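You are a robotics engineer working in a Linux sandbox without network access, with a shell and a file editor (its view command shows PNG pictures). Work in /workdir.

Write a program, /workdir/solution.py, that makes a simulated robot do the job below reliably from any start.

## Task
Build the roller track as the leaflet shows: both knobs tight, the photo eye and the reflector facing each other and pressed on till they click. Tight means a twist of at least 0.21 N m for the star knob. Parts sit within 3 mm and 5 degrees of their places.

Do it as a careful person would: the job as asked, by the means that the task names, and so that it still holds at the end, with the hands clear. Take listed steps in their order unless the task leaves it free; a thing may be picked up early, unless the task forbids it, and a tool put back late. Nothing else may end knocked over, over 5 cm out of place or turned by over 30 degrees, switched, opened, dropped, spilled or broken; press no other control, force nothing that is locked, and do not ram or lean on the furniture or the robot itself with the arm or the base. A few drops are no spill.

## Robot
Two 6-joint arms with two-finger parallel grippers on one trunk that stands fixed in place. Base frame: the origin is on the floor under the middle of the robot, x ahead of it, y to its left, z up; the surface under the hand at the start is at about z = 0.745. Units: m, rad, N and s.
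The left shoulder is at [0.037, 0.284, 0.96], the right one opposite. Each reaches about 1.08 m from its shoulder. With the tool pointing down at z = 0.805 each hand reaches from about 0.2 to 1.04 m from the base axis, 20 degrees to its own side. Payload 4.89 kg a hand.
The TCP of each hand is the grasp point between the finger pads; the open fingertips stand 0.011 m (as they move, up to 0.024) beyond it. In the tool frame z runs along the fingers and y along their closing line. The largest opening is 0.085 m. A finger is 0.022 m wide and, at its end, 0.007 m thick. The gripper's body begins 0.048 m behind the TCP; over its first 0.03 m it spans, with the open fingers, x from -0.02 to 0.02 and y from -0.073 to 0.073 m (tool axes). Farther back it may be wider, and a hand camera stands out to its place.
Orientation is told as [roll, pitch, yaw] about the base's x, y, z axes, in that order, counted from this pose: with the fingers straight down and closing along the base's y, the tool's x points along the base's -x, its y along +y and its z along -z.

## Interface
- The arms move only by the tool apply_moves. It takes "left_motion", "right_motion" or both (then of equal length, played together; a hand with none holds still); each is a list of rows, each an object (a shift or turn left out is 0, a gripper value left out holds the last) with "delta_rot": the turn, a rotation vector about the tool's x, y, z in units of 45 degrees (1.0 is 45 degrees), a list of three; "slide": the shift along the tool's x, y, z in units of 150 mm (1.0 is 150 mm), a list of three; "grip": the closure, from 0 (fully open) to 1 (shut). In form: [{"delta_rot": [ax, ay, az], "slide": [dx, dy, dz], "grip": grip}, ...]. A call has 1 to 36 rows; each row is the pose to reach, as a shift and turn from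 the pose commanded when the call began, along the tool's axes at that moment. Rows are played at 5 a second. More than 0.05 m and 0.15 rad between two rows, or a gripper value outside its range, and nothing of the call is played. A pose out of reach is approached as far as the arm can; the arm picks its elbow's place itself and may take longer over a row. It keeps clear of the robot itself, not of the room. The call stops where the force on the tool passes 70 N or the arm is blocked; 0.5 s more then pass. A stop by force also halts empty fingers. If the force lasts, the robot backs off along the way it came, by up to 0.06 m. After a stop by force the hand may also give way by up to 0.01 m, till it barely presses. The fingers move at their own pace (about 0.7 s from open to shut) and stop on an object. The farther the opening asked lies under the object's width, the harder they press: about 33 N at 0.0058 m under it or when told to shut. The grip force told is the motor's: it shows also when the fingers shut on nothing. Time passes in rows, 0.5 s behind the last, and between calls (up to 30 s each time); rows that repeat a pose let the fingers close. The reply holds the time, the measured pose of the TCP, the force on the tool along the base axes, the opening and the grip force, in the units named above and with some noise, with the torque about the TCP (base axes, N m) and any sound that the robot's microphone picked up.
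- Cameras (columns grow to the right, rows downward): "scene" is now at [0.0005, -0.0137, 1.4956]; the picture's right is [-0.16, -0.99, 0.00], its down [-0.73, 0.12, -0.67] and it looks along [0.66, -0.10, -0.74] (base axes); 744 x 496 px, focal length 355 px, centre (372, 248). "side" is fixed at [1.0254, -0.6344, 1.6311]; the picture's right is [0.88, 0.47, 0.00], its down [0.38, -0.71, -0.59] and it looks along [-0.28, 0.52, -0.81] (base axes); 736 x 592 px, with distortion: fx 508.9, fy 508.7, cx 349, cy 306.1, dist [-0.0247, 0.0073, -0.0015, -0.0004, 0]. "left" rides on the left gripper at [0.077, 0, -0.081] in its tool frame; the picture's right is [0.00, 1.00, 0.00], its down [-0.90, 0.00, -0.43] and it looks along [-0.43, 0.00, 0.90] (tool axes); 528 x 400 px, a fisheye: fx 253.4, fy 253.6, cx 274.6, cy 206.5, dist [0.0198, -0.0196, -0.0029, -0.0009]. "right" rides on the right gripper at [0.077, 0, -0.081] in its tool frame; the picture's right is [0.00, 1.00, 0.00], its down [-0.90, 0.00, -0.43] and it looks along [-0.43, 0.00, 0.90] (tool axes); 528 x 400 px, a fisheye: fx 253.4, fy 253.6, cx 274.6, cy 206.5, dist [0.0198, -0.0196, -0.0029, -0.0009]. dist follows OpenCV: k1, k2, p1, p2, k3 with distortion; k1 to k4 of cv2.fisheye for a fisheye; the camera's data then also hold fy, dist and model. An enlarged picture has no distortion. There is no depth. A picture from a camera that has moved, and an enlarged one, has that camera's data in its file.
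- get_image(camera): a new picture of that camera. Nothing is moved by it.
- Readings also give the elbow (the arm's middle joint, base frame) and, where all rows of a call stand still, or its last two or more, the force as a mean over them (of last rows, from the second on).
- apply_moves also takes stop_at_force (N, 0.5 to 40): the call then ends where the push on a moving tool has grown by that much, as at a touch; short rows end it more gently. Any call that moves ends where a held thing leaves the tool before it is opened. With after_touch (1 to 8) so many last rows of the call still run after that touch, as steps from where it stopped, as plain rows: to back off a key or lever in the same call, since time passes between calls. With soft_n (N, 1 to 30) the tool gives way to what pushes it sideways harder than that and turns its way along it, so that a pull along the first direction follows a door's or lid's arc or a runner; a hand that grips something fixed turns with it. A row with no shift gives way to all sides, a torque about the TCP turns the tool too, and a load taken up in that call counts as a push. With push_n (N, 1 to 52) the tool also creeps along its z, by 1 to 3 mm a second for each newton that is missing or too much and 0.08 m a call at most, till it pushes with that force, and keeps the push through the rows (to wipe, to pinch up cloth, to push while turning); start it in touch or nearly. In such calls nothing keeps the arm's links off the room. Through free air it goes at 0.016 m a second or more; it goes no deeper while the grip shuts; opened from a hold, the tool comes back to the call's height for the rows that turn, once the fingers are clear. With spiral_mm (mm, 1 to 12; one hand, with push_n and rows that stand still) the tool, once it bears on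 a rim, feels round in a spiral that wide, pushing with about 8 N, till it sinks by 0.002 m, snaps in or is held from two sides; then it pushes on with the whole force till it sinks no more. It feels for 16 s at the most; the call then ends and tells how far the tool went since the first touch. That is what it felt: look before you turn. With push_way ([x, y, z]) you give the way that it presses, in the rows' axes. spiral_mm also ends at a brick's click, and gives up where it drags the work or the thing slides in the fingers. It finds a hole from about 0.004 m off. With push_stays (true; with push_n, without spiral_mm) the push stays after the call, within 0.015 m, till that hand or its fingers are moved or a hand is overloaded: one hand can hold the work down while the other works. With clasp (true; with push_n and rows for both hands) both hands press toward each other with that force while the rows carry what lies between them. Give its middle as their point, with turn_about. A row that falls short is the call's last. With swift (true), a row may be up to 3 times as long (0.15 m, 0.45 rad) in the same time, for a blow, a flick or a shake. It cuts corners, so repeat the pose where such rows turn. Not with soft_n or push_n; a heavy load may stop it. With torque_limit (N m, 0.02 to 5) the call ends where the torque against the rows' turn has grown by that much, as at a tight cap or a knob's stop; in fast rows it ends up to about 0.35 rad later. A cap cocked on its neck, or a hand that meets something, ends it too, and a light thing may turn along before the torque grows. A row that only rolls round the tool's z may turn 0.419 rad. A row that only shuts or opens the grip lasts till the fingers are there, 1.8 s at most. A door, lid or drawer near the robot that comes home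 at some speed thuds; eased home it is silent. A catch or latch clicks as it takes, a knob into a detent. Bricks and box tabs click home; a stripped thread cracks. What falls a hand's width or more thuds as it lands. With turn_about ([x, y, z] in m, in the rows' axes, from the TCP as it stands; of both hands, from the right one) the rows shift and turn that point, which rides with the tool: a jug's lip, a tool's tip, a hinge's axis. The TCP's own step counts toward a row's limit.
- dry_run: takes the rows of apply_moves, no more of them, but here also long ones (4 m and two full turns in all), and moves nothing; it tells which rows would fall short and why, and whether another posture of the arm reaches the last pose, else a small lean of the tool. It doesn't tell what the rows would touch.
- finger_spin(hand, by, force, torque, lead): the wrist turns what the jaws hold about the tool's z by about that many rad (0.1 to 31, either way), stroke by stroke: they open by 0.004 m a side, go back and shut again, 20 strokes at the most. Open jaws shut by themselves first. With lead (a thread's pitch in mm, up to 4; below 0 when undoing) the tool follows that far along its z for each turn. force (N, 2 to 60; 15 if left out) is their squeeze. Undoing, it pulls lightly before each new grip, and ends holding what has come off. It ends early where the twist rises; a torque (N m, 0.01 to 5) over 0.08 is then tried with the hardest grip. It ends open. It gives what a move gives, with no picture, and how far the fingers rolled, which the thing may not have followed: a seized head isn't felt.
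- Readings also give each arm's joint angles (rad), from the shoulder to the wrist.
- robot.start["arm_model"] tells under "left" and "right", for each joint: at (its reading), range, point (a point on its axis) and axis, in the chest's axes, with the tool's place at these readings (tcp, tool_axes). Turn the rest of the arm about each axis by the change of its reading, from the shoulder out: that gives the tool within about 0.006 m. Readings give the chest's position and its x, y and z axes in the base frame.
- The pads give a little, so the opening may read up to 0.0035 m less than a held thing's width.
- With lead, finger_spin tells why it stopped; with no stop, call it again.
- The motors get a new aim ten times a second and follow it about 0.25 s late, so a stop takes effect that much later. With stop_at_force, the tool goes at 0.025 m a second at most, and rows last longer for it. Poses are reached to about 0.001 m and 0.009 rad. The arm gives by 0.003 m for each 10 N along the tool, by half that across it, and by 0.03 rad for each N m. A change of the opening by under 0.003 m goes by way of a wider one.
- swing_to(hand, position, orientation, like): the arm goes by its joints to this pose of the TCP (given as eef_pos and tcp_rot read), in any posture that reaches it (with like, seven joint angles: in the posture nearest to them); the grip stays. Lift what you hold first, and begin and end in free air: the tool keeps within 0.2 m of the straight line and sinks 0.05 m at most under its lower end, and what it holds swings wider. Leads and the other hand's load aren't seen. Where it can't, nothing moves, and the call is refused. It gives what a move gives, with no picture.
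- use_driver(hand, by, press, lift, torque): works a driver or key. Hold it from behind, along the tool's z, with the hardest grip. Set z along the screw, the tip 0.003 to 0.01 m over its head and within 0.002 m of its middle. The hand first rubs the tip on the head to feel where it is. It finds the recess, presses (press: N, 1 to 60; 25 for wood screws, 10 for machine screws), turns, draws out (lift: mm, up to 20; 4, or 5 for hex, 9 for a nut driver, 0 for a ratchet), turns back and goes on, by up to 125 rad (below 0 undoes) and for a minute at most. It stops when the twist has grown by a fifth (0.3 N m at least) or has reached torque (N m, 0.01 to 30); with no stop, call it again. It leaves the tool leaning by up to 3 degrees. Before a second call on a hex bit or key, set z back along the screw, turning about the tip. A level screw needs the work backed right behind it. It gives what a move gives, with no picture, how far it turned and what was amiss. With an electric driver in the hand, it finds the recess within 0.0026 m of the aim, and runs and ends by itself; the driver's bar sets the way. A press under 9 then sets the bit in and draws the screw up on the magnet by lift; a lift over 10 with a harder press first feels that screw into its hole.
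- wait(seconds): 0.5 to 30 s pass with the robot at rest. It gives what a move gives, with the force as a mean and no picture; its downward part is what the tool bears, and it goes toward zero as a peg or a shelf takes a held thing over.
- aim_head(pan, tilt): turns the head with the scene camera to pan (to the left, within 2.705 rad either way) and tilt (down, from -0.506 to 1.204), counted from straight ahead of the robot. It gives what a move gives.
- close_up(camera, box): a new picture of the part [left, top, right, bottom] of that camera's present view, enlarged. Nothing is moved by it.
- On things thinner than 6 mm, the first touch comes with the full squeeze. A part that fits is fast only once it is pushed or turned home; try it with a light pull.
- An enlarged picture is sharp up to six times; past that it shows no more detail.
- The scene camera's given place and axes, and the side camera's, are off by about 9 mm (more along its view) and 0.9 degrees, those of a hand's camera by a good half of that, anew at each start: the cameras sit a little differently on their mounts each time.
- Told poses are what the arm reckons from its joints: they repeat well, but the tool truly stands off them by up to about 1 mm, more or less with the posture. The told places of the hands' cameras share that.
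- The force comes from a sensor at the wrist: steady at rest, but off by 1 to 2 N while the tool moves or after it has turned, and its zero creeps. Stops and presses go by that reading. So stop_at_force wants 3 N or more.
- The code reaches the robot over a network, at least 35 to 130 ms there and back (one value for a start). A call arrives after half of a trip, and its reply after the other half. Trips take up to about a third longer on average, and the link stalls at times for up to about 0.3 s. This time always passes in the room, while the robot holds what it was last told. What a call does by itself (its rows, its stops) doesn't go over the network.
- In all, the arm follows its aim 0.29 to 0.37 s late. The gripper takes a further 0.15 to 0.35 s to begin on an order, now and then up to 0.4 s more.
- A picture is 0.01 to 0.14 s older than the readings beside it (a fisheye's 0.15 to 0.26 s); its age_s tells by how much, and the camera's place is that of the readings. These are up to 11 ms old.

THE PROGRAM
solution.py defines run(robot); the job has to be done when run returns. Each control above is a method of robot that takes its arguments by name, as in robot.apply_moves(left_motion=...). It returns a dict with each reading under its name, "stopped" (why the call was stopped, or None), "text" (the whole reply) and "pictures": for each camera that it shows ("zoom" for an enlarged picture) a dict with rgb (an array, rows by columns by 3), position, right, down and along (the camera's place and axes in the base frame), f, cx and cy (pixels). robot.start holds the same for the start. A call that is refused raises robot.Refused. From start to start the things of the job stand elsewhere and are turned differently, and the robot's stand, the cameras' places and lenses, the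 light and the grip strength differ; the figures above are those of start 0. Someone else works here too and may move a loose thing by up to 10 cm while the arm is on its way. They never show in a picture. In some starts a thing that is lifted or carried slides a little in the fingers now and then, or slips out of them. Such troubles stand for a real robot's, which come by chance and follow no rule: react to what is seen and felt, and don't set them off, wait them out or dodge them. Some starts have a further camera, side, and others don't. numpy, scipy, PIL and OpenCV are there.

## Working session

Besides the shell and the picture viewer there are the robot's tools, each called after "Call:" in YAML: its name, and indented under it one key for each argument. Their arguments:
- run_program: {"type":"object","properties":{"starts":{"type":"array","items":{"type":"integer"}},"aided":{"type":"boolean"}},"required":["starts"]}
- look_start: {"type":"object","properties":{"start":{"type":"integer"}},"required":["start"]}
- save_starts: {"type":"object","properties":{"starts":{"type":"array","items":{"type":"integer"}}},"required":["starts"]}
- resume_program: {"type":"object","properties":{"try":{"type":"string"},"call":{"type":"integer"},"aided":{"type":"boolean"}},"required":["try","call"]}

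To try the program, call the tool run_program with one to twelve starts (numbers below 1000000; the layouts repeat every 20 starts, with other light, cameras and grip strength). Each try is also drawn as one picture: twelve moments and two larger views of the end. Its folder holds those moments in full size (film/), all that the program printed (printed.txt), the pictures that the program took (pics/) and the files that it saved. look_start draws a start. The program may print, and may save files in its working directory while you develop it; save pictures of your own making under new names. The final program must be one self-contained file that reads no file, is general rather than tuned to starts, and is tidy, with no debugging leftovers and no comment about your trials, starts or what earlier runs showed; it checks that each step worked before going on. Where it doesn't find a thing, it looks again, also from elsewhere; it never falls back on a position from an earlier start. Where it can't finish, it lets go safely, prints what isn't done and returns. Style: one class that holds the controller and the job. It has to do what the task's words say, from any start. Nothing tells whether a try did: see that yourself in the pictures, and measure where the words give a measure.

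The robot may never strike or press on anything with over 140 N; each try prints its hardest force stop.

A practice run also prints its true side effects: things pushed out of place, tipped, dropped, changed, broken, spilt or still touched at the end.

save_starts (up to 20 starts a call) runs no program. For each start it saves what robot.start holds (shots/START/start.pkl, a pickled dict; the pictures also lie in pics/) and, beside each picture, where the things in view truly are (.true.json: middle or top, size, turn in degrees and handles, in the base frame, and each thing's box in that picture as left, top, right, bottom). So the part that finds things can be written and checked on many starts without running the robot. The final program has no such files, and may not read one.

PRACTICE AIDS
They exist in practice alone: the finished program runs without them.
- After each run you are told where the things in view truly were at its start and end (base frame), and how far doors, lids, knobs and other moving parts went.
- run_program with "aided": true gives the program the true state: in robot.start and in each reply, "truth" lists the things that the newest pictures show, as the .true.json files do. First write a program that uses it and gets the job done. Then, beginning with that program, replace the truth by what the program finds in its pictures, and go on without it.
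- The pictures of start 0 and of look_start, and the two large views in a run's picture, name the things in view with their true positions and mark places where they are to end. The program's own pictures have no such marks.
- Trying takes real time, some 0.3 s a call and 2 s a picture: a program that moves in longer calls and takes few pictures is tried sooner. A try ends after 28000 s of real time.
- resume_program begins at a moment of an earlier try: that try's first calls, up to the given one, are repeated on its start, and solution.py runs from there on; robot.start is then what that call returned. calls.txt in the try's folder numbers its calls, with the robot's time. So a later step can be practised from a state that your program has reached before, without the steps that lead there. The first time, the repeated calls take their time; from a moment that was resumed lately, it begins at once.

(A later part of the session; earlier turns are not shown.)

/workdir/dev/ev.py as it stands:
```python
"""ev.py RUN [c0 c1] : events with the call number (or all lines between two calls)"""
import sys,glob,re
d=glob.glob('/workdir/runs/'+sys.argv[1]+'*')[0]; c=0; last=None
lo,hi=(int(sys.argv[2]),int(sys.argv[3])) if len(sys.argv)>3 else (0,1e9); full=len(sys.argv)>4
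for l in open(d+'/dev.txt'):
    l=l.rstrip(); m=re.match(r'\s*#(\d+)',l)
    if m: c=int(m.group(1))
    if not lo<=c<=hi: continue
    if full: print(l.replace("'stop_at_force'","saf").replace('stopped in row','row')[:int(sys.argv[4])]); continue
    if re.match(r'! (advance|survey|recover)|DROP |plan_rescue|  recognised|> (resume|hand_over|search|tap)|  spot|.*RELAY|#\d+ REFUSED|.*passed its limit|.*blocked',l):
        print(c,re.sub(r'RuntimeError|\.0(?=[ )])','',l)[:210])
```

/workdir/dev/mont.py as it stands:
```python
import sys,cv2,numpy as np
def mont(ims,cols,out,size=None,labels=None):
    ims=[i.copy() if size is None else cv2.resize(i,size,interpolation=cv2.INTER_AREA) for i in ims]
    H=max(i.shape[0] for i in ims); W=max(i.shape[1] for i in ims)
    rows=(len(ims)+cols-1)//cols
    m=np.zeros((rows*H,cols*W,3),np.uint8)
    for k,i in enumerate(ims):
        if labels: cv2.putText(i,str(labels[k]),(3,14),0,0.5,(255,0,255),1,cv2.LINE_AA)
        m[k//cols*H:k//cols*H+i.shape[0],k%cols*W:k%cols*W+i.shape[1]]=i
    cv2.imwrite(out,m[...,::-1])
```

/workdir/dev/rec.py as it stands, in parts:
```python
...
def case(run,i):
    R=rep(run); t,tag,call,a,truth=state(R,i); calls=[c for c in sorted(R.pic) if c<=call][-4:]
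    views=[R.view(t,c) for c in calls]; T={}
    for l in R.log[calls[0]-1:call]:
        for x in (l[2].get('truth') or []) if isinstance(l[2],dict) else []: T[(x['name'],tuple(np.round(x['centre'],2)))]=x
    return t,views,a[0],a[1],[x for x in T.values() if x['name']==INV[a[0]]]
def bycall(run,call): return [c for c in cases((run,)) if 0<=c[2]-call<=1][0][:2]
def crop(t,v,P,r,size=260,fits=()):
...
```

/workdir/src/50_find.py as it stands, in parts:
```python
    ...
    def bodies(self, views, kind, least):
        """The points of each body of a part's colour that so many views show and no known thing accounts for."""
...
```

Call:
run_program:
  starts: [68,69,70,71,73,74,76,79]
  aided: true

```text
start 68: the program ran to its end; ended at 1694 s after 427 calls; force stops 0; side effects: none; picture: runs/019_start68/film.png
truly, at the start (base frame, m): track bed middle [0.558, -0.026, 0.788], turned -89.0 degrees; side frame middle [0.594, -0.24, 0.762], turned 4.0 degrees; guide rail middle [0.656, -0.354, 0.754], turned -1.0 degrees; side frame middle [0.643, -0.291, 0.762], turned 4.0 degrees; guide rail middle [0.553, -0.472, 0.754], turned 154.0 degrees; conveyor roller middle [0.364, 0.19, 0.757], turned 59.0 degrees; conveyor roller middle [0.534, 0.208, 0.763], turned 0.0 degrees; conveyor roller middle [0.471, 0.38, 0.757], turned 152.0 degrees; conveyor roller middle [0.638, 0.208, 0.763], turned 0.0 degrees; conveyor roller middle [0.721, -0.028, 0.757], turned -171.0 degrees; end stop middle [0.395, -0.084, 0.771], turned 159.0 degrees; star knob middle [0.67, 0.014, 0.753], turned 21.0 degrees; star knob middle [0.733, -0.182, 0.753], turned -87.0 degrees; photo eye middle [0.691, 0.092, 0.76], turned -136.0 degrees; reflector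 middle [0.745, 0.138, 0.76], turned -22.0 degrees; roller cradle middle [0.586, 0.208, 0.755], turned -90.0 degrees
truly, at the end (base frame, m): track bed middle [0.557, -0.026, 0.788], turned -89.0 degrees; side frame middle [0.604, -0.026, 0.78], turned 91.0 degrees; guide rail middle [0.603, -0.026, 0.806], turned 91.0 degrees; side frame middle [0.511, -0.027, 0.78], turned 91.0 degrees; guide rail middle [0.511, -0.027, 0.806], turned -89.0 degrees; conveyor roller middle [0.557, -0.005, 0.791], turned -90.0 degrees; conveyor roller middle [0.557, -0.047, 0.791], turned -89.0 degrees; conveyor roller middle [0.557, 0.037, 0.791], turned -89.0 degrees; conveyor roller middle [0.557, -0.089, 0.791], turned -89.0 degrees; conveyor roller middle [0.556, 0.079, 0.791], turned 91.0 degrees; end stop middle [0.558, -0.131, 0.789], turned 91.0 degrees; star knob middle [0.605, -0.153, 0.823], turned -104.0 degrees; star knob middle [0.513, -0.155, 0.823], turned 153.0 degrees; photo eye middle [0.512, 0.101, 0.83], turned -90.0 degrees; reflector middle [0.6, 0.103, 0.83], turned -89.0 degrees; fuse box middle [0.461, -0.865, 0.748], turned -88.0 degrees
frame: it slipped out of the fingers (practice)
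roller: it slipped out of the fingers (practice)
roller: it slipped out of the fingers (practice)
reflector: it slipped out of the fingers (practice)

start 69: the program ran to its end; ended at 1831 s after 474 calls; force stops 0; side effects: none; picture: runs/019_start69/film.png
truly, at the start (base frame, m): track bed middle [0.464, -0.042, 0.788], turned 49.0 degrees; side frame middle [0.643, -0.245, 0.762], turned 177.0 degrees; guide rail middle [0.631, -0.356, 0.754], turned 0.0 degrees; side frame middle [0.607, -0.296, 0.762], turned -1.0 degrees; guide rail middle [0.634, -0.433, 0.754], turned 164.0 degrees; conveyor roller middle [0.406, 0.192, 0.757], turned 176.0 degrees; conveyor roller middle [0.584, 0.208, 0.763], turned 0.0 degrees; conveyor roller middle [0.832, 0.256, 0.757], turned -64.0 degrees; conveyor roller middle [0.851, 0.304, 0.757], turned -45.0 degrees; conveyor roller middle [0.687, 0.211, 0.761], turned -82.0 degrees; end stop middle [0.773, 0.062, 0.771], turned -177.0 degrees; star knob middle [0.706, 0.094, 0.753], turned 54.0 degrees; star knob middle [0.677, -0.117, 0.753], turned 34.0 degrees; photo eye middle [0.661, 0.335, 0.76], turned 67.0 degrees; reflector middle [0.661, -0.02, 0.76], turned 62.0 degrees; roller cradle middle [0.636, 0.208, 0.755], turned -90.0 degrees
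truly, at the end (base frame, m): track bed middle [0.464, -0.042, 0.788], turned 49.0 degrees; side frame middle [0.498, -0.072, 0.78], turned 49.0 degrees; guide rail middle [0.428, -0.012, 0.806], turned -131.0 degrees; side frame middle [0.429, -0.012, 0.78], turned -131.0 degrees; guide rail middle [0.498, -0.072, 0.806], turned 49.0 degrees; conveyor roller middle [0.396, -0.122, 0.791], turned -130.0 degrees; conveyor roller middle [0.422, -0.09, 0.791], turned 50.0 degrees; conveyor roller middle [0.504, 0.007, 0.791], turned 49.0 degrees; conveyor roller middle [0.476, -0.026, 0.791], turned 49.0 degrees; conveyor roller middle [0.449, -0.058, 0.791], turned 49.0 degrees; end stop middle [0.532, 0.037, 0.789], turned -131.0 degrees; star knob middle [0.582, 0.025, 0.823], turned 64.0 degrees; star knob middle [0.512, 0.085, 0.823], turned -24.0 degrees; photo eye middle [0.414, -0.168, 0.83], turned 49.0 degrees; reflector middle [0.347, -0.111, 0.83], turned 49.0 degrees; fuse box middle [0.511, -0.865, 0.748], turned -88.0 degrees
frame: it slipped out of the fingers (practice)
rail: it slipped out of the fingers (practice)
knob: it slipped out of the fingers (practice)
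eye: it slipped out of the fingers (practice)

start 70: the program did not end by itself; ended at 768 s after 223 calls; force stops 0; side effects: none; picture: runs/019_start70/film.png
truly, at the start (base frame, m): track bed middle [0.411, -0.104, 0.788], turned -7.0 degrees; side frame middle [0.6, -0.231, 0.762], turned 3.0 degrees; guide rail middle [0.497, -0.366, 0.754], turned -2.0 degrees; side frame middle [0.584, -0.299, 0.762], turned -178.0 degrees; guide rail middle [0.64, -0.441, 0.754], turned 15.0 degrees; conveyor roller middle [0.495, 0.078, 0.757], turned -120.0 degrees; conveyor roller middle [0.534, 0.208, 0.763], turned 0.0 degrees; conveyor roller middle [0.371, 0.221, 0.757], turned 6.0 degrees; conveyor roller middle [0.64, 0.231, 0.761], turned -102.0 degrees; conveyor roller middle [0.631, 0.339, 0.757], turned -42.0 degrees; end stop middle [0.744, 0.152, 0.771], turned -5.0 degrees; star knob middle [0.667, -0.012, 0.753], turned 61.0 degrees; star knob middle [0.679, -0.157, 0.753], turned -136.0 degrees; photo eye middle [0.33, 0.065, 0.76], turned 175.0 degrees; reflector middle [0.594, 0.03, 0.76], turned 54.0 degrees; roller cradle middle [0.586, 0.208, 0.755], turned -90.0 degrees
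truly, at the end (base frame, m): track bed middle [0.411, -0.104, 0.788], turned -7.0 degrees; side frame middle [0.406, -0.15, 0.78], turned 173.0 degrees; guide rail middle [0.497, -0.366, 0.754], turned -2.0 degrees; side frame middle [0.417, -0.059, 0.78], turned 173.0 degrees; guide rail middle [0.64, -0.441, 0.754], turned 15.0 degrees; conveyor roller middle [0.349, -0.097, 0.791], turned -7.0 degrees; conveyor roller middle [0.433, -0.107, 0.791], turned -7.0 degrees; conveyor roller middle [0.391, -0.102, 0.791], turned -7.0 degrees; conveyor roller middle [0.64, 0.231, 0.761], turned -102.0 degrees; conveyor roller middle [0.307, -0.092, 0.791], turned -7.0 degrees; end stop middle [0.744, 0.152, 0.771], turned -5.0 degrees; star knob middle [0.667, -0.012, 0.753], turned 61.0 degrees; star knob middle [0.679, -0.157, 0.753], turned -136.0 degrees; photo eye middle [0.33, 0.065, 0.76], turned 175.0 degrees; reflector middle [0.594, 0.03, 0.76], turned 54.0 degrees; roller track leaflet middle [0.88, -0.035, 0.878], turned -90.0 degrees
frame: it slipped out of the fingers (practice)
roller: it slipped out of the fingers (practice)

start 71: the program ran to its end; ended at 3143 s after 875 calls; force stops 0; side effects: none; picture: runs/019_start71/film.png
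truly, at the start (base frame, m): track bed middle [0.536, -0.085, 0.788], turned -90.0 degrees; side frame middle [0.574, -0.295, 0.762], turned -5.0 degrees; guide rail middle [0.505, -0.387, 0.754], turned 0.0 degrees; side frame middle [0.601, -0.337, 0.762], turned 0.0 degrees; guide rail middle [0.622, -0.456, 0.754], turned 177.0 degrees; conveyor roller middle [0.322, 0.021, 0.757], turned -125.0 degrees; conveyor roller middle [0.456, 0.059, 0.757], turned 157.0 degrees; conveyor roller middle [0.599, 0.202, 0.763], turned -5.0 degrees; conveyor roller middle [0.651, 0.197, 0.763], turned -5.0 degrees; conveyor roller middle [0.734, 0.196, 0.76], turned 122.0 degrees; end stop middle [0.688, -0.042, 0.771], turned 72.0 degrees; star knob middle [0.388, -0.078, 0.753], turned 160.0 degrees; star knob middle [0.668, 0.059, 0.753], turned -123.0 degrees; photo eye middle [0.729, 0.033, 0.76], turned 97.0 degrees; reflector middle [0.665, -0.142, 0.76], turned -50.0 degrees; roller cradle middle [0.599, 0.202, 0.755], turned -95.0 degrees
truly, at the end (base frame, m): track bed middle [0.536, -0.085, 0.788], turned -90.0 degrees; side frame middle [0.489, -0.085, 0.78], turned 90.0 degrees; guide rail middle [0.581, -0.085, 0.806], turned 90.0 degrees; side frame middle [0.581, -0.085, 0.78], turned 90.0 degrees; guide rail middle [0.489, -0.085, 0.806], turned -90.0 degrees; conveyor roller middle [0.536, 0.02, 0.791], turned 90.0 degrees; conveyor roller middle [0.536, -0.148, 0.791], turned 90.0 degrees; conveyor roller middle [0.536, -0.022, 0.791], turned -90.0 degrees; conveyor roller middle [0.536, -0.064, 0.791], turned -90.0 degrees; conveyor roller middle [0.535, -0.106, 0.791], turned 90.0 degrees; end stop middle [0.534, -0.19, 0.789], turned -90.0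 degrees; star knob middle [0.528, -0.174, 0.778], turned 180.0 degrees; star knob middle [0.489, -0.213, 0.823], turned 119.0 degrees; photo eye middle [0.729, 0.033, 0.76], turned 97.0 degrees; reflector middle [0.665, -0.142, 0.76], turned -50.0 degrees; fuse box middle [0.461, -0.915, 0.748], turned -88.0 degrees
frame: it slipped out of the fingers (practice)
roller: it slipped out of the fingers
stop: it slipped out of the fingers (practice)
knob: it slipped out of the fingers (practice)
knob: no knob is found within reach
knob: no knob is found within reach
knob: no knob is found within reach
knob: no knob is found within reach
knob: no knob is found within reach
knob: no knob is found within reach
knob: no knob is found within reach
Not done: knob, eye, reflector

start 73: the program ran to its end; ended at 3582 s after 857 calls; force stops 0; side effects: none; picture: runs/019_start73/film.png
truly, at the start (base frame, m): track bed middle [0.703, 0.052, 0.788], turned -91.0 degrees; side frame middle [0.634, -0.14, 0.762], turned -175.0 degrees; guide rail middle [0.756, -0.235, 0.754], turned 2.0 degrees; side frame middle [0.767, -0.193, 0.762], turned 2.0 degrees; guide rail middle [0.782, -0.319, 0.754], turned -15.0 degrees; conveyor roller middle [0.485, 0.341, 0.757], turned -131.0 degrees; conveyor roller middle [0.666, 0.399, 0.76], turned 163.0 degrees; conveyor roller middle [0.508, 0.293, 0.757], turned -97.0 degrees; conveyor roller middle [0.788, 0.308, 0.763], turned 0.0 degrees; conveyor roller middle [0.873, 0.131, 0.757], turned -4.0 degrees; end stop middle [0.81, 0.042, 0.771], turned -4.0 degrees; star knob middle [0.549, 0.145, 0.753], turned 97.0 degrees; star knob middle [0.849, -0.055, 0.753], turned -95.0 degrees; photo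 eye middle [0.547, 0.093, 0.76], turned -171.0 degrees; reflector middle [0.799, 0.46, 0.76], turned -44.0 degrees; roller cradle middle [0.736, 0.308, 0.755], turned -90.0 degrees
truly, at the end (base frame, m): track bed middle [0.703, 0.052, 0.788], turned -91.0 degrees; side frame middle [0.657, 0.052, 0.78], turned -91.0 degrees; guide rail middle [0.75, 0.051, 0.806], turned 89.0 degrees; side frame middle [0.749, 0.051, 0.78], turned 89.0 degrees; guide rail middle [0.657, 0.052, 0.806], turned 89.0 degrees; conveyor roller middle [0.705, 0.072, 0.791], turned 89.0 degrees; conveyor roller middle [0.705, 0.156, 0.791], turned 89.0 degrees; conveyor roller middle [0.704, 0.031, 0.791], turned 89.0 degrees; conveyor roller middle [0.702, -0.012, 0.791], turned -91.0 degrees; conveyor roller middle [0.704, 0.115, 0.791], turned 89.0 degrees; end stop middle [0.7, -0.053, 0.789], turned 89.0 degrees; star knob middle [0.747, -0.077, 0.823], turned -167.0 degrees; star knob middle [0.655, -0.075, 0.823], turned 131.0 degrees; photo eye middle [0.662, 0.181, 0.83], turned -91.0 degrees; reflector middle [0.496, 0.0, 0.757], turned 90.0 degrees
frame: it slipped out of the fingers (practice)
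roller: it slipped out of the fingers (practice)
stop: it slipped out of the fingers (practice)
reflector: the reflector is not between the fingers
reflector: it slipped out of the fingers (practice)
reflector: no reflector is found within reach
reflector: no reflector is found within reach
reflector: no reflector is found within reach
reflector: no reflector is found within reach
reflector: no reflector is found within reach
reflector: no reflector is found within reach
Not done: reflector

start 74: the program ran to its end; ended at 1847 s after 474 calls; force stops 0; side effects: none; picture: runs/019_start74/film.png
truly, at the start (base frame, m): track bed middle [0.558, 0.112, 0.788], turned -95.0 degrees; side frame middle [0.615, -0.13, 0.762], turned 5.0 degrees; guide rail middle [0.601, -0.189, 0.754], turned 0.0 degrees; side frame middle [0.571, -0.353, 0.762], turned 180.0 degrees; guide rail middle [0.595, -0.234, 0.754], turned -179.0 degrees; conveyor roller middle [0.364, 0.315, 0.757], turned 8.0 degrees; conveyor roller middle [0.547, 0.351, 0.763], turned 0.0 degrees; conveyor roller middle [0.599, 0.351, 0.763], turned 0.0 degrees; conveyor roller middle [0.651, 0.351, 0.763], turned 0.0 degrees; conveyor roller middle [0.592, 0.431, 0.757], turned -118.0 degrees; end stop middle [0.736, 0.134, 0.771], turned 8.0 degrees; star knob middle [0.681, 0.077, 0.753], turned -8.0 degrees; star knob middle [0.701, -0.007, 0.753], turned 170.0 degrees; photo eye middle [0.835, 0.38, 0.76], turned -38.0 degrees; reflector middle [0.398, 0.099, 0.76], turned -92.0 degrees; roller cradle middle [0.599, 0.351, 0.755], turned -90.0 degrees
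truly, at the end (base frame, m): track bed middle [0.558, 0.112, 0.788], turned -95.0 degrees; side frame middle [0.512, 0.116, 0.78], turned 85.0 degrees; guide rail middle [0.603, 0.109, 0.806], turned -94.0 degrees; side frame middle [0.604, 0.109, 0.78], turned -94.0 degrees; guide rail middle [0.511, 0.116, 0.806], turned -94.0 degrees; conveyor roller middle [0.566, 0.218, 0.791], turned -94.0 degrees; conveyor roller middle [0.559, 0.134, 0.791], turned -94.0 degrees; conveyor roller middle [0.563, 0.176, 0.791], turned -94.0 degrees; conveyor roller middle [0.556, 0.092, 0.791], turned -94.0 degrees; conveyor roller middle [0.553, 0.05, 0.791], turned 86.0 degrees; end stop middle [0.549, 0.008, 0.789], turned -94.0 degrees; star knob middle [0.502, -0.012, 0.823], turned -135.0 degrees; star knob middle [0.593, -0.019, 0.823], turned -90.0 degrees; photo eye middle [0.524, 0.243, 0.83], turned -95.0 degrees; reflector middle [0.612, 0.236, 0.83], turned -95.0 degrees; bearing box middle [0.461, -0.82, 0.75], turned -88.0 degrees
frame: it slipped out of the fingers (practice)
knob: the knob is not between the fingers
knob: it slipped out of the fingers (practice)
knob: it slipped out of the fingers (practice)
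eye: it slipped out of the fingers (practice)

start 76: the program ran to its end; ended at 4510 s after 1159 calls; force stops 0; side effects: none; picture: runs/019_start76/film.png
truly, at the start (base frame, m): track bed middle [0.49, -0.038, 0.788], turned -92.0 degrees; side frame middle [0.642, -0.237, 0.762], turned -1.0 degrees; guide rail middle [0.715, -0.515, 0.754], turned -168.0 degrees; side frame middle [0.661, -0.333, 0.762], turned -177.0 degrees; guide rail middle [0.56, -0.434, 0.754], turned -7.0 degrees; conveyor roller middle [0.446, 0.207, 0.757], turned -170.0 degrees; conveyor roller middle [0.545, 0.217, 0.763], turned 176.0 degrees; conveyor roller middle [0.714, -0.081, 0.757], turned 136.0 degrees; conveyor roller middle [0.684, 0.21, 0.763], turned -2.0 degrees; conveyor roller middle [0.849, 0.255, 0.757], turned 150.0 degrees; end stop middle [0.783, -0.054, 0.771], turned -25.0 degrees; star knob middle [0.723, -0.171, 0.753], turned -173.0 degrees; star knob middle [0.621, -0.186, 0.753], turned 75.0 degrees; photo eye middle [0.762, 0.081, 0.76], turned -27.0 degrees; reflector middle [0.711, 0.074, 0.76], turned -149.0 degrees; roller cradle middle [0.632, 0.212, 0.755], turned -92.0 degrees
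truly, at the end (base frame, m): track bed middle [0.489, -0.038, 0.788], turned -92.0 degrees; side frame middle [0.536, -0.04, 0.78], turned -92.0 degrees; guide rail middle [0.443, -0.037, 0.806], turned -92.0 degrees; side frame middle [0.443, -0.037, 0.78], turned 88.0 degrees; guide rail middle [0.534, -0.039, 0.806], turned 88.0 degrees; conveyor roller middle [0.493, 0.067, 0.791], turned 88.0 degrees; conveyor roller middle [0.49, -0.017, 0.791], turned 88.0 degrees; conveyor roller middle [0.492, 0.025, 0.791], turned 88.0 degrees; conveyor roller middle [0.488, -0.06, 0.791], turned -92.0 degrees; conveyor roller middle [0.486, -0.101, 0.791], turned 88.0 degrees; end stop middle [0.485, -0.144, 0.789], turned -92.0 degrees; star knob middle [0.438, -0.164, 0.823], turned 120.0 degrees; star knob middle [0.53, -0.168, 0.823], turned -56.0 degrees; photo eye middle [0.451, 0.092, 0.83], turned -92.0 degrees; reflector middle [0.631, -0.019, 0.757], turned 180.0 degrees; fuse box middle [0.511, -0.865, 0.748], turned -88.0 degrees
frame: it slipped out of the fingers (practice)
frame: it slipped out of the fingers (practice)
frame: the fingers met something
roller: it slipped out of the fingers (practice)
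stop: it slipped out of the fingers (practice)
rail: the rail does not sit in its place
rail: the rail does not sit in its place
reflector: it slipped out of the fingers
reflector: no reflector is found within reach
reflector: no reflector is found within reach
reflector: no reflector is found within reach
reflector: no reflector is found within reach
reflector: no reflector is found within reach
reflector: no reflector is found within reach
reflector: no reflector is found within reach
Not done: reflector

start 79: the program ran to its end; ended at 2765 s after 717 calls; force stops 0; side effects: none; picture: runs/019_start79/film.png
truly, at the start (base frame, m): track bed middle [0.543, 0.008, 0.788], turned -91.0 degrees; side frame middle [0.553, -0.187, 0.762], turned -179.0 degrees; guide rail middle [0.695, -0.279, 0.754], turned -176.0 degrees; side frame middle [0.601, -0.237, 0.762], turned 0.0 degrees; guide rail middle [0.434, -0.397, 0.754], turned 45.0 degrees; conveyor roller middle [0.342, 0.24, 0.757], turned -126.0 degrees; conveyor roller middle [0.534, 0.258, 0.763], turned 0.0 degrees; conveyor roller middle [0.687, 0.082, 0.757], turned -65.0 degrees; conveyor roller middle [0.638, 0.258, 0.763], turned 0.0 degrees; conveyor roller middle [0.784, 0.333, 0.757], turned -37.0 degrees; end stop middle [0.695, -0.024, 0.771], turned -70.0 degrees; star knob middle [0.731, 0.134, 0.753], turned 22.0 degrees; star knob middle [0.685, -0.114, 0.753], turned -178.0 degrees; photo eye middle [0.735, -0.152, 0.76], turned -173.0 degrees; reflector middle [0.445, 0.106, 0.76], turned 88.0 degrees; roller cradle middle [0.586, 0.258, 0.755], turned -90.0 degrees
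truly, at the end (base frame, m): track bed middle [0.543, 0.008, 0.788], turned -90.0 degrees; side frame middle [0.497, 0.008, 0.78], turned -91.0 degrees; guide rail middle [0.498, 0.008, 0.806], turned -90.0 degrees; side frame middle [0.59, 0.008, 0.78], turned 90.0 degrees; guide rail middle [0.589, 0.008, 0.806], turned -90.0 degrees; conveyor roller middle [0.544, 0.029, 0.791], turned 90.0 degrees; conveyor roller middle [0.543, -0.055, 0.791], turned -90.0 degrees; conveyor roller middle [0.545, 0.071, 0.791], turned -90.0 degrees; conveyor roller middle [0.543, -0.013, 0.791], turned -90.0 degrees; conveyor roller middle [0.545, 0.113, 0.791], turned -90.0 degrees; end stop middle [0.543, -0.097, 0.789], turned -90.0 degrees; star knob middle [0.496, -0.119, 0.823], turned -40.0 degrees; star knob middle [0.588, -0.12, 0.823], turned -67.0 degrees; photo eye middle [0.501, 0.137, 0.83], turned -91.0 degrees; reflector middle [0.589, 0.136, 0.83], turned -90.0 degrees; fuse box middle [0.461, -0.815, 0.748], turned -88.0 degrees
frame: it slipped out of the fingers
stop: it slipped out of the fingers (practice)
stop: it slipped out of the fingers
stop: it slipped out of the fingers
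rail: it slipped out of the fingers (practice)
knob: it slipped out of the fingers (practice)
knob: the knob is not between the fingers
knob: it slipped out of the fingers (practice)
eye: it slipped out of the fingers
```

```bash
cd /workdir && ls runs/019_start70 && tail -c 1500 runs/019_start70/printed.txt; echo ----; tail -12 runs/019_start70/dev.txt | cut -c1-220; echo ----; tail -5 runs/019_start70/calls.txt | cut -c1-200; for s in 68 69 71 73 74 76 79; do tail -1 runs/019_start$s/dev.txt; done
```

```text
calls.txt
dev.txt
film
film.png
pics
printed.txt
solution.py
frame: it slipped out of the fingers (practice)
roller: it slipped out of the fingers (practice)
----
  #208 r   (770.4 -411.1 356.8) F(-0.4 -1.4 1.0) T(0.19 -0.05 0.01) o85.1 g0 
  #209 r   (770.4 -410.5 355.8) F(0.0 -1.1 0.4) T(0.14 0.00 0.01) o85.1 g0 
  #211 r   (721.4 -100.1 356.2) F(-0.2 -1.7 0.4) T(0.23 -0.05 0.02) o85.1 g0 
  #212 r   (720.5 -100.2 356.3) F(0.1 -1.7 0.8) T(0.23 0.01 0.02) o85.1 g0 
  #214 r   (450.4 -89.4 354.5) F(0.6 -1.8 0.3) T(0.26 0.09 0.02) o85.1 g0 
> audit  t=717
> search  roller 1 t=717
> examine roller  t=717
  #216 r   (466.2 -7.3 327.7) F(-0.8 -9.4 1.5) T(1.31 -0.03 0.13) o85.1 g0 
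  #218 r   (332.6 -67.3 327.6) F(0.4 -1.2 0.7) T(0.18 0.07 0.04) o85.1 g0 
  #220 r   (392.9 -202.3 327.5) F(1.0 6.6 0.7) T(-0.93 0.08 -0.06) o85.1 g0 
  #222 r   (527.0 -141.8 327.9) F(0.6 10.5 1.5) T(-1.50 -0.04 -0.10) o85.1 g0 
----
219 756.6 s close_up
220 762.1 s apply_moves
221 762.2 s close_up
222 767.7 s apply_moves
223 767.8 s close_up
real 2183 s cpu 291 s calls 427
real 2238 s cpu 300 s calls 474
real 3290 s cpu 510 s calls 875
real 4018 s cpu 865 s calls 857
real 2200 s cpu 299 s calls 474
real 4861 s cpu 1000 s calls 1159
real 3102 s cpu 541 s calls 717
```

```bash
cd /workdir && python3 dev/ev.py 019_start73 | tail -45 | cut -c1-190; echo; echo ======76; python3 dev/ev.py 019_start76 | head -60 | cut -c1-190
```

```text
446   recognised reflector cpu 41 ('(760.4 498.8 743.8)(1.87 -1.17 -134.32)', 'up', '(-0.02 0.02 1.00)', 'e0.63 c0.93 m0.95 n1190') TRUE (759 498 760) yaw -47 tilt 0
453 DROP reflector carry (759.5 213.8 903.4)(-5.70 179.88 -0.30)
454 ! advance ('it slipped out of the fingers (practice)')
474 > search  reflector 1 t=1879
486   recognised reflector cpu 19 None TRUE (794 231 757) yaw 94 tilt 90
495   recognised reflector cpu 34 None TRUE (794 231 757) yaw 94 tilt 90
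504   recognised reflector cpu 17 None TRUE (794 231 757) yaw 94 tilt 90
513   recognised reflector cpu 30 None TRUE (794 231 757) yaw 94 tilt 90
522   recognised reflector cpu 28 None TRUE (794 231 757) yaw 94 tilt 90
522 ! advance ('no reflector is found within reach')
543 > search  reflector 1 t=2233
554   recognised reflector cpu 17 None TRUE (794 231 757) yaw 94 tilt 90
563   recognised reflector cpu 17 None TRUE (794 231 757) yaw 94 tilt 90
572   recognised reflector cpu 17 None TRUE (794 231 757) yaw 94 tilt 90
581   recognised reflector cpu 16 None TRUE (794 231 757) yaw 94 tilt 90
590   recognised reflector cpu 15 None TRUE (794 231 757) yaw 94 tilt 90
590 ! advance ('no reflector is found within reach')
612 > search  reflector 1 t=2544
624   recognised reflector cpu 22 ('(809 232.3 755.2)(1.87 -91.22 3.93)', 'up', '(1.00 -0.02 -0.02)', 'e0.63 c0.72 m0.94 n1387') TRUE (794 231 757) yaw 94 tilt 90
624 plan_rescue reflector left (793.6 231.8 771.8)(131.27 -123.09 2.85) w30 o44 c0.25 up [1. 0. 0.]
630   spot (510 0 755.9)(-0.00 -90.00 -0.00) cpu 2
643   recognised reflector cpu 1 None TRUE (496 0 757) yaw 90 tilt 90
643 ! advance ('no reflector is found within reach')
662 > search  reflector 1 t=2735
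670   recognised reflector cpu 1 None TRUE (496 0 757) yaw 90 tilt 90
681   recognised reflector cpu 15 None TRUE (496 0 757) yaw 90 tilt 90
690   recognised reflector cpu 20 None TRUE (496 0 757) yaw 90 tilt 90
700   recognised reflector cpu 1 None TRUE (496 0 757) yaw 90 tilt 90
709   recognised reflector cpu 14 None TRUE (496 0 757) yaw 90 tilt 90
709 ! advance ('no reflector is found within reach')
731 > search  reflector 1 t=3007
740   recognised reflector cpu 1 None TRUE (496 0 757) yaw 90 tilt 90
749   recognised reflector cpu 13 None TRUE (496 0 757) yaw 90 tilt 90
758   recognised reflector cpu 13 None TRUE (496 0 757) yaw 90 tilt 90
767   recognised reflector cpu 15 None TRUE (496 0 757) yaw 90 tilt 90
776   recognised reflector cpu 25 None TRUE (496 0 757) yaw 90 tilt 90
776 ! advance ('no reflector is found within reach')
805   recognised reflector cpu 31 None TRUE (496 0 757) yaw 90 tilt 90
805 > search  reflector 1 t=3332
815   recognised reflector cpu 1 None TRUE (496 0 757) yaw 90 tilt 90
824   recognised reflector cpu 18 None TRUE (496 0 757) yaw 90 tilt 90
833   recognised reflector cpu 22 None TRUE (496 0 757) yaw 90 tilt 90
843   recognised reflector cpu 1 None TRUE (496 0 757) yaw 90 tilt 90
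852   recognised reflector cpu 8 None TRUE (496 0 757) yaw 90 tilt 90
852 ! advance ('no reflector is found within reach')

======76
45 DROP frame over (489.6 -38.1 883.4)(124.71 -129.57 -0.27)
46 ! advance ('it slipped out of the fingers (practice)')
65 > search  frame 1 t=201
74   recognised frame cpu 24 ('(489.5 -37.8 763.1)(-0.07 0.02 87.78)', 'up', '(-0.00 -0.00 1.00)', 'e0.74 c0.98 m1.33 n2329') TRUE (490 -37 780) yaw -92 tilt 0
74 plan_rescue frame left (489.5 -37.8 796.2)(124.77 -129.71 0.10) w16 o30 c0.04 up [0. 0. 1.]
80   spot (360 0 745)(0.00 0.00 90.00) cpu 2
93   recognised frame cpu 26 ('(360.5 -0.1 744.9)(-0.25 -0.18 90.09)', 'up', '(-0.00 -0.00 1.00)', 'e0.74 c0.96 m1.31 n2334') TRUE (360 0 762) yaw -90 tilt 0
117 DROP frame carry (597.5 -176.6 876.1)(-39.81 175.54 -0.07)
118 ! advance ('it slipped out of the fingers (practice)')
147   recognised knob cpu 8 ('(619.2 -172.2 745)(0.31 0.07 24.89)', 'up', '(0.00 0.01 1.00)', 'e0.61 c0.82 m0.97 n1044') TRUE (619 -172 753) yaw 68 tilt 0
156   recognised knob cpu 8 ('(721.7 -157.7 745.3)(0.17 -0.04 19.69)', 'up', '(0.00 0.00 1.00)', 'e0.58 c0.78 m0.92 n1040') TRUE (722 -157 753) yaw -176 tilt 0
156 > search  frame 1 t=569
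165   recognised frame cpu 36 ('(614.3 -210.4 753.4)(89.76 7.00 6.96)', 'up', '(-0.00 1.00 0.00)', 'e0.71 c1.00 m1.34 n2184') TRUE (617 -227 753) yaw 9 tilt 90
165 plan_rescue frame right (577.4 -233.4 768.5)(13.95 -179.43 0.06) w34 o48 c-1.08 up [0. 0. 1.] handed onward
172 > hand_over 40 t=660
178 ! advance ('the fingers met something')
182   spot (360 0 753)(69.28 -69.28 -69.28) cpu 3
210 > search  frame 1 t=778
219   recognised frame cpu 26 ('(360.4 -2.8 752.9)(-68.76 -69.09 69.80)', 'up', '(-0.00 -1.00 0.01)', 'e0.76 c1.00 m1.35 n2064') TRUE (344 -3 753) yaw -90 tilt 90
219 plan_rescue frame left (343.7 -42.9 768.2)(127.33 -126.63 -0.56) w34 o48 c-1.09 up [0. 0. 1.] handed onward
225 > hand_over 40 t=874
237   spot (360 0 745)(-0.00 -0.00 -90.00) cpu 2
252   recognised frame cpu 24 ('(360.7 -0.3 745.2)(-0.05 0.03 90.01)', 'up', '(-0.00 -0.00 1.00)', 'e0.73 c0.98 m1.30 n2484') TRUE (361 0 762) yaw 90 tilt 0
344 DROP roller low (486.5 -101.6 826)(3.56 179.07 0.46)
345 ! advance ('it slipped out of the fingers (practice)')
366 > search  roller 1 t=1291
374   recognised roller cpu 11 ('(486.3 -101.3 791)(-1.50 -0.11 -1.90)', 'up', '(0.00 -0.03 1.00)', 'e0.68 c0.95 m1.11 n812') TRUE (487 -101 791) yaw 88 tilt 30
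374 > resume roller roller  t=1334
381 DROP stop carry (725.2 -65.9 874)(79.38 -161.53 -0.07)
382 ! advance ('it slipped out of the fingers (practice)')
411   recognised stop cpu 20 ('(767.8 -39.2 743.4)(-0.62 0.08 49.53)', 'up', '(-0.01 -0.01 1.00)', 'e0.68 c0.99 m1.07 n1896') TRUE (768 -38 771) yaw -40 tilt 0
443 ! advance ('the rail does not sit in its place')
468 > search  rail 1 t=1634
477   recognised rail cpu 12 ('(443.3 -36.9 814.7)(-124.28 128.78 -1.66)', 'up', '(0.00 -0.03 -1.00)', 'e0.69 c0.98 m1.25 n1473') TRUE (443 -36 806) yaw -92 tilt 0
477 plan_rescue rail left (442.9 -36.9 829.8)(128.75 124.25 1.60) w16 o30 c0.44 up [ 0.  0. -1.]
484   spot (360 0 763)(127.28 127.28 0.00) cpu 1
498   recognised rail cpu 14 ('(359.6 -0.9 744.8)(-0.48 -0.45 90.11)', 'up', '(-0.00 -0.01 1.00)', 'e0.71 c1.00 m1.33 n1483') TRUE (360 -1 754) yaw 90 tilt 0
544 ! advance ('the rail does not sit in its place')
568 > search  rail 1 t=1944
577   recognised rail cpu 12 ('(534.7 -39.6 796.8)(0.49 -0.56 -92.19)', 'up', '(0.00 0.01 1.00)', 'e0.71 c0.99 m1.29 n1368') TRUE (535 -39 806) yaw 88 tilt 0
577 > resume rail rail  t=1994
637 ! advance ('it slipped out of the fingers')
671   recognised reflector cpu 48 ('(703.8 123.2 773.8)(-98.39 150.12 -0.10)', 'up', '(-0.01 -0.01 -1.00)', 'e0.69 c0.94 m1.10 n1275') TRUE (703 122 760) yaw 157 tilt 180
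671 plan_rescue reflector left (698.4 110.8 775.5)(-83.90 127.78 22.39) w22 o36 c-1.24 up [ 1.  0. -0.]  onward
677   spot (630 0 755.9)(69.28 -69.28 69.28) cpu 2
690   recognised reflector cpu 13 None TRUE (631 -19 757) yaw 180 tilt 90
690 ! advance ('no reflector is found within reach')
712 > search  reflector 1 t=2742
720   recognised reflector cpu 1 None TRUE (631 -19 757) yaw 180 tilt 90
729   recognised reflector cpu 16 None TRUE (631 -19 757) yaw 180 tilt 90
739   recognised reflector cpu 1 None TRUE (631 -19 757) yaw 180 tilt 90
750   recognised reflector cpu 1 None TRUE (631 -19 757) yaw 180 tilt 90
761   recognised reflector cpu 1 None TRUE (631 -19 757) yaw 180 tilt 90
761 ! advance ('no reflector is found within reach')
788   recognised reflector cpu 13 None TRUE (631 -19 757) yaw 180 tilt 90
788 > search  reflector 1 t=3015
798   recognised reflector cpu 22 None TRUE (631 -19 757) yaw 180 tilt 90
807   recognised reflector cpu 1 None TRUE (631 -19 757) yaw 180 tilt 90
818   recognised reflector cpu 1 None TRUE (631 -19 757) yaw 180 tilt 90
829   recognised reflector cpu 1 None TRUE (631 -19 757) yaw 180 tilt 90
```

```bash
cd /workdir && ls runs/019_start70/pics | tail -12; cat runs/019_start70/pics/$(ls runs/019_start70/pics | grep json | tail -1) | head -c 900; echo; grep -n "^< bed\|^<  \|DROP" runs/019_start70/dev.txt | tail -32 | cut -c1-220; cat dev/off.py; cat dev/rec.py; cat dev/recb.py; free -m; dmesg 2>/dev/null | tail -3
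```

```text
252_zoom.json
252_zoom.png
254_zoom.json
254_zoom.png
257_zoom.json
257_zoom.png
259_zoom.json
259_zoom.png
261_zoom.json
261_zoom.png
263_zoom.json
263_zoom.png
{"position": [0.5993, -0.1691, 1.1543], "right": [-0.3552, -0.9348, 0.0003], "down": [-0.8434, 0.3207, 0.4311], "along": [-0.4031, 0.1529, -0.9023], "f": 1063.6, "cx": 269.0, "cy": 277.3, "age_s": 0.197}
47:<    cradle (585.7 208.1 745.0)(-0.05 -0.03 89.98) 
48:<    frame (599.6 -231.8 745.0)(-0.02 -0.00 2.67) 
49:<    frame (583.5 -299.4 745.0)(-0.00 0.01 2.01) 
50:<    roller (640.1 230.3 760.1)(-3.36 0.43 168.08) 
51:<    roller (534.5 207.8 760.6)(-0.83 0.85 89.96) 
52:<    roller (632.0 338.6 759.0)(0.65 -1.36 48.16) 
53:<    roller (494.2 78.0 760.0)(3.98 -0.96 149.88) 
54:<    roller (371.0 219.4 760.3)(-2.17 1.97 95.82) 
55:<    stop (743.2 151.2 745.0)(-0.01 -0.00 84.89) 
56:<    rail (639.6 -441.1 745.0)(-0.02 0.02 15.47) 
57:<    rail (496.4 -366.6 745.0)(0.00 -0.02 177.97) 
58:<    knob (679.1 -158.3 745.0)(-0.00 -0.00 0.00) 
59:<    knob (666.8 -12.9 745.0)(-0.00 -0.00 -0.00) 
60:<    eye (330.2 67.0 745.0)(0.02 0.00 -93.05) 
61:<    reflector (591.9 30.5 745.0)(-0.00 -0.00 -36.78) 
102:DROP frame carry (413.9 -106.9 882.9)(-179.05 15.88 0.26)
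132:< bed (410.8 -104.1 745.0)(0.02 0.01 -7.03) ['(6.5 0.5 7.4)(0.21 -0.16 0.43)', '(3.6 5.9 1.3)(0.05 -0.16 0.08)'] clutter 15
133:<    cradle (585.7 207.6 745.0)(-0.06 -0.05 90.04) 
134:<    roller (640.2 230.2 759.7)(-4.55 0.58 168.16) 
135:<    roller (534.3 207.6 761.2)(-0.73 0.73 89.70) 
136:<    roller (631.2 337.9 757.9)(-1.07 2.44 49.12) 
137:<    roller (493.8 78.3 760.1)(1.45 -0.44 149.97) 
138:<    roller (370.5 218.9 759.5)(0.22 -0.20 95.52) 
139:<    stop (743.5 151.6 745.0)(-0.06 -0.04 84.85) 
140:<    rail (639.3 -441.3 745.0)(0.02 0.00 15.42) 
141:<    rail (496.4 -366.8 745.0)(0.02 -0.03 178.02) 
142:<    knob (667.0 -13.2 745.0)(-0.00 -0.01 0.00) 
143:<    knob (679.4 -157.7 745.0)(-0.01 0.00 -0.00) 
144:<    eye (330.1 66.8 745.0)(0.03 -0.01 -97.24) 
145:<    reflector (591.8 30.3 745.0)(-0.01 -0.01 -125.07) 
146:<    frame (420.1 -111.4 763.1)(0.04 -0.03 164.92) STRAY
299:DROP roller over (432.0 -107.6 838.9)(-118.71 133.91 1.38)
"""offline helpers"""
import sys,glob,pickle,time,os
sys.path.insert(0,'/workdir/dev')
import numpy as np, cv2
from mont import mont
np.set_printoptions(suppress=True,precision=2,linewidth=200)
src=''.join(open(f).read() for f in sorted(glob.glob('/workdir/src/*.py')))
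exec(compile(src,'/tmp/all.py','exec')); open('/tmp/all.py','w').write(src)
_shapes=None
def blank():
    global _shapes
    class R: start={h+k:v for h in SIDE for k,v in (('_eef_pos',[.5,.2*SIDE[h],1.1]),('_tcp_rot',[0,0,0]),('_opening',.085))}
    keep=RollerTrack.make_shapes
    if _shapes: RollerTrack.make_shapes=lambda s:_shapes
    t=RollerTrack(R); RollerTrack.make_shapes=keep; _shapes=t.shapes
    return t
def mk(t,l):
    t.reading=l[4]; v=t.make_view(l[1],l[3]['pictures']['zoom']); v.tag=l[0]; return v
def draw(t,v,fits,crop=None,size=400,fingers=False):
    im=v.tone.clip(0,255).astype(np.uint8)
    P=[t.project(v,t.carry(f.pose,q.points)) for f in fits if f for q in f.sights if q.view is v]
    lo,hi=np.zeros(2),v.size.astype(float)
    if crop and P:
        A=np.vstack(P); c=(A.min(0)+A.max(0))/2; r=(A.max(0)-A.min(0)).max()/2*crop; lo,hi=c-r,c+r
    k=size/(hi-lo).max(); im=cv2.warpAffine(im,np.array([[k,0,-lo[0]*k],[0,k,-lo[1]*k]]),(size,size),flags=cv2.INTER_CUBIC)
    for p in P:
        for u in (p-lo)*k: cv2.circle(im,(int(u[0]*16),int(u[1]*16)),8,(255,0,0),-1,cv2.LINE_AA,4)
    if fingers:
        for s in v.fingers[:1]+v.fingers[3:]:
            h=cv2.convexHull(((t.project(v,t.carry(v.tool,s.corners))-lo)*k).clip(-5000,5000).astype(np.int32)); cv2.polylines(im,[h],True,(255,255,0),1)
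    return im
KIND={'track bed':'bed','side frame':'frame','guide rail':'rail','conveyor roller':'roller','end stop':'stop','star knob':'knob','photo eye':'eye','reflector':'reflector','roller cradle':'cradle'}
def truepose(t,th):
    k=KIND[th['name']]; yaw=np.radians(th['yaw']); c=np.array(th['centre'])
    if k in('roller','stop','eye'): yaw+=np.pi/2
    if k=='reflector': yaw-=np.pi/2
    T=t.pose([c[0],c[1],c[2] if k=='roller' else TABLE],(0,0,yaw))
    if k=='eye': T=T@t.at(-2.5)
    if k=='reflector': T=T@t.at(-1.5)
    return T
from shots import load
class Replay:
    """views of a dev run, by call number"""
    def __init__(s,run):
        s.dir=glob.glob('/workdir/runs/'+run+'*')[0]; s.start,s.log,s.shots,s.pic=load(s.dir)
    def reading(s,c):
        for l in s.log[:c][::-1]:
            if isinstance(l[2],dict) and 'left_eef_pos' in l[2]: return l[2]
        return s.start
    def view(s,t,c):
        t.reading=s.reading(c); p=dict(s.log[c-1][2]['pictures']['zoom']); p['rgb']=cv2.imread(s.pic[c])[...,::-1]
        return t.make_view(s.log[c-1][1]['camera'],p)
def f(v,n=1): return '(' + ' '.join('%.*f' % (n, x) for x in np.ravel(v)) + ')'
def p6(T): return f(T[:3, 3] * 1000) + f(np.degrees(Rotation.from_matrix(T[:3, :3]).as_rotvec()), 2)
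def recal(t,hand,views):
    it=iter(views); t.hand=hand; t.look_from=lambda *a:next(it); t.calibrate(); del t.look_from
def old_state(p):
    """a controller from a problem of run 013"""
    t=blank(); t.mount=dict(p['mount']); t.table_tint=dict(p['tint']); t.bed=p['bed']; t.hand=p['hand']
    for st in t.steps[:len(p['built'])]: st.done=True
    t.loose=[Record(kind=x[0],pose=x[1],sure=True,stray=False) if isinstance(x,tuple) else Record(kind=x.kind,pose=x.pose,sure=True,stray=False) for x in p['loose']]
    return t
def state(R,i):
    """a controller from a snapshot of a dev run"""
    if not hasattr(R,'states'): R.states=pickle.load(open(R.dir+'/states.pkl','rb'))
    tag,call,blob,truth=R.states[i]; keep,a=pickle.loads(blob); t=blank(); t.__dict__.update(keep)
    if t.table is not None: t.table=np.unpackbits(t.table)[:t.grid[...,0].size].reshape(t.grid.shape[:2])>0
    t.reading=R.reading(call); return t,tag,call,a,truth
"""bench of logged close looks: cases() -> (run, index); case(run,i) -> t, views, kind, point, truths"""
exec(open('/workdir/dev/off.py').read())
INV={v:k for k,v in KIND.items()}
_R={}
def rep(run):
    if run not in _R: _R.clear(); _R[run]=Replay(run); _R[run].states=pickle.load(open(_R[run].dir+'/states.pkl','rb'))
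    return _R[run]
def cases(pats=('016','017')):
    out=[]
    for p in pats:
        for d in sorted(glob.glob('/workdir/runs/%s*'%p)):
            if not os.path.exists(d+'/states.pkl'): continue
            run=os.path.basename(d); S=pickle.load(open(d+'/states.pkl','rb'))
            out+=[(run,i,s[1],pickle.loads(s[2])[1][0]) for i,s in enumerate(S) if s[0]=='recognise']
    return out
def case(run,i):
    R=rep(run); t,tag,call,a,truth=state(R,i); calls=[c for c in sorted(R.pic) if c<=call][-4:]
    views=[R.view(t,c) for c in calls]; T={}
    for l in R.log[calls[0]-1:call]:
        for x in (l[2].get('truth') or []) if isinstance(l[2],dict) else []: T[(x['name'],tuple(np.round(x['centre'],2)))]=x
    return t,views,a[0],a[1],[x for x in T.values() if x['name']==INV[a[0]]]
def bycall(run,call): return [c for c in cases((run,)) if 0<=c[2]-call<=1][0][:2]
def crop(t,v,P,r,size=260,fits=()):
    u=t.project(v,np.array([P]))[0]; k=size/(2*r/np.linalg.norm(t.camera(v)[:3,3]-P)*v.f); lo=u-size/2/k
    im=cv2.warpAffine(v.tone.clip(0,255).astype(np.uint8),np.array([[k,0,-lo[0]*k],[0,k,-lo[1]*k]]),(size,size),flags=cv2.INTER_CUBIC)
    for ft in fits:
        for q in ft.sights if ft else ():
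            if q.view is v:
                for w in (t.project(v,t.carry(ft.pose,q.points))-lo)*k: cv2.circle(im,(int(w[0]*16),int(w[1]*16)),8,(255,0,0),-1,cv2.LINE_AA,4)
    return im
"""recb.py kinds part nparts [runs] : bench of recognise -> one line a case"""
exec(open('/workdir/dev/rec.py').read())
def line(t,kind,fit,T):
    if not fit: return '-'
    c=t.carry(fit.pose,t.shapes[kind].middle)[0]; x=min(T,key=lambda x:np.linalg.norm(x['centre']-c),default=None)
    e=np.linalg.norm(x['centre']-c)*1000 if x else 999; tilt=np.degrees(np.arccos(fit.pose[2,2].clip(-1,1)))
    return 'err%4.0f tilt%4.0f/%s ev%5.1f e%.2f c%.2f m%.2f n%d low%.1f'%(e,tilt,x and x.get('tilt'),t.evidence(kind,fit),fit.edge,fit.colour,fit.merit,fit.count,t.lowest(kind,fit.pose)*1000)
if __name__=='__main__':
    C=[c for c in cases(tuple(sys.argv[4].split(',')) if len(sys.argv)>4 else ('016','017')) if c[3] in sys.argv[1].split(',')]
    for run,i,call,kind in C[int(sys.argv[2])::int(sys.argv[3])]:
        t,views,kind,point,T=case(run,i); t0=time.time(); r=t.recognise(views,kind,point)
        near=min([np.hypot(*(x['centre']-point)[:2]) for x in T if all(np.linalg.norm(x['centre']-t.carry(o.pose,t.shapes[o.kind].middle)[0])>.015 for o in t.loose+[Record(kind=s.kind,pose=t.bed@s.place) for s in t.steps if s.done])] or [.999])*1000
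        F=sorted(filter(None,getattr(t,'fits',[r])),key=lambda x:-t.evidence(kind,x))
        other=[x for x in F if t.apart(x.pose,F[0].pose)[0]>.008 and (t.askew(kind,x.pose[2,:3])>1)!=(t.askew(kind,F[0].pose[2,:3])>1) or np.linalg.norm(t.carry(x.pose,t.shapes[kind].middle)-t.carry(F[0].pose,t.shapes[kind].middle))>.015]
        if near<120 or r or (F and t.evidence(kind,F[0])>3): print(run[1:3]+run[-3:].replace('t',' '),'%4d'%call,kind[:5],'near%4.0f'%near,'OK ' if r else 'no ',line(t,kind,F[0] if F else None,T),'| 2nd %.1f'%(t.evidence(kind,other[0]) if other else 0),'%.0fs'%(time.time()-t0),flush=True)
               total        used        free      shared  buff/cache   available
Mem:            3984         303        3716          13         177        3681
Swap:              0           0           0
```

```bash
cd /workdir && cat > /tmp/v1.py <<'E'
exec(open('/workdir/dev/rec.py').read())
ims=[]
for run,call in (('019_start73',486),('019_start73',643),('019_start76',690),('019_start76',720)):
    t,views,kind,point,T=case(*bycall(run,call))
    P=np.array(T[0]['centre'])
    row=[crop(t,v,P,0.04,200) for v in views]
    v=views[0]; keep=v.tone
    for c in ('light','grey','table'):
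        v.tone=np.dstack([v.colours[c]*255]*3); row.append(crop(t,v,P,0.04,200))
    ims.append(np.hstack(row)); print(run,call,point,P,[len(b) for b in t.bodies(views,kind,2)][:5], len(t.clutter))
cv2.imwrite('/tmp/m.png',np.vstack(ims)[...,::-1])
E
OMP_NUM_THREADS=1 python3 /tmp/v1.py
```

```text
019_start73 486 [0.76 0.21 0.78] [0.79 0.23 0.76] [1298, 257, 243, 203, 160] 9
019_start73 643 [0.49 0.   0.78] [0.5  0.   0.76] [] 9
019_start76 690 [ 0.63 -0.01  0.78] [ 0.63 -0.02  0.76] [] 14
019_start76 720 [0.63 0.   0.78] [ 0.63 -0.02  0.76] [] 14
```

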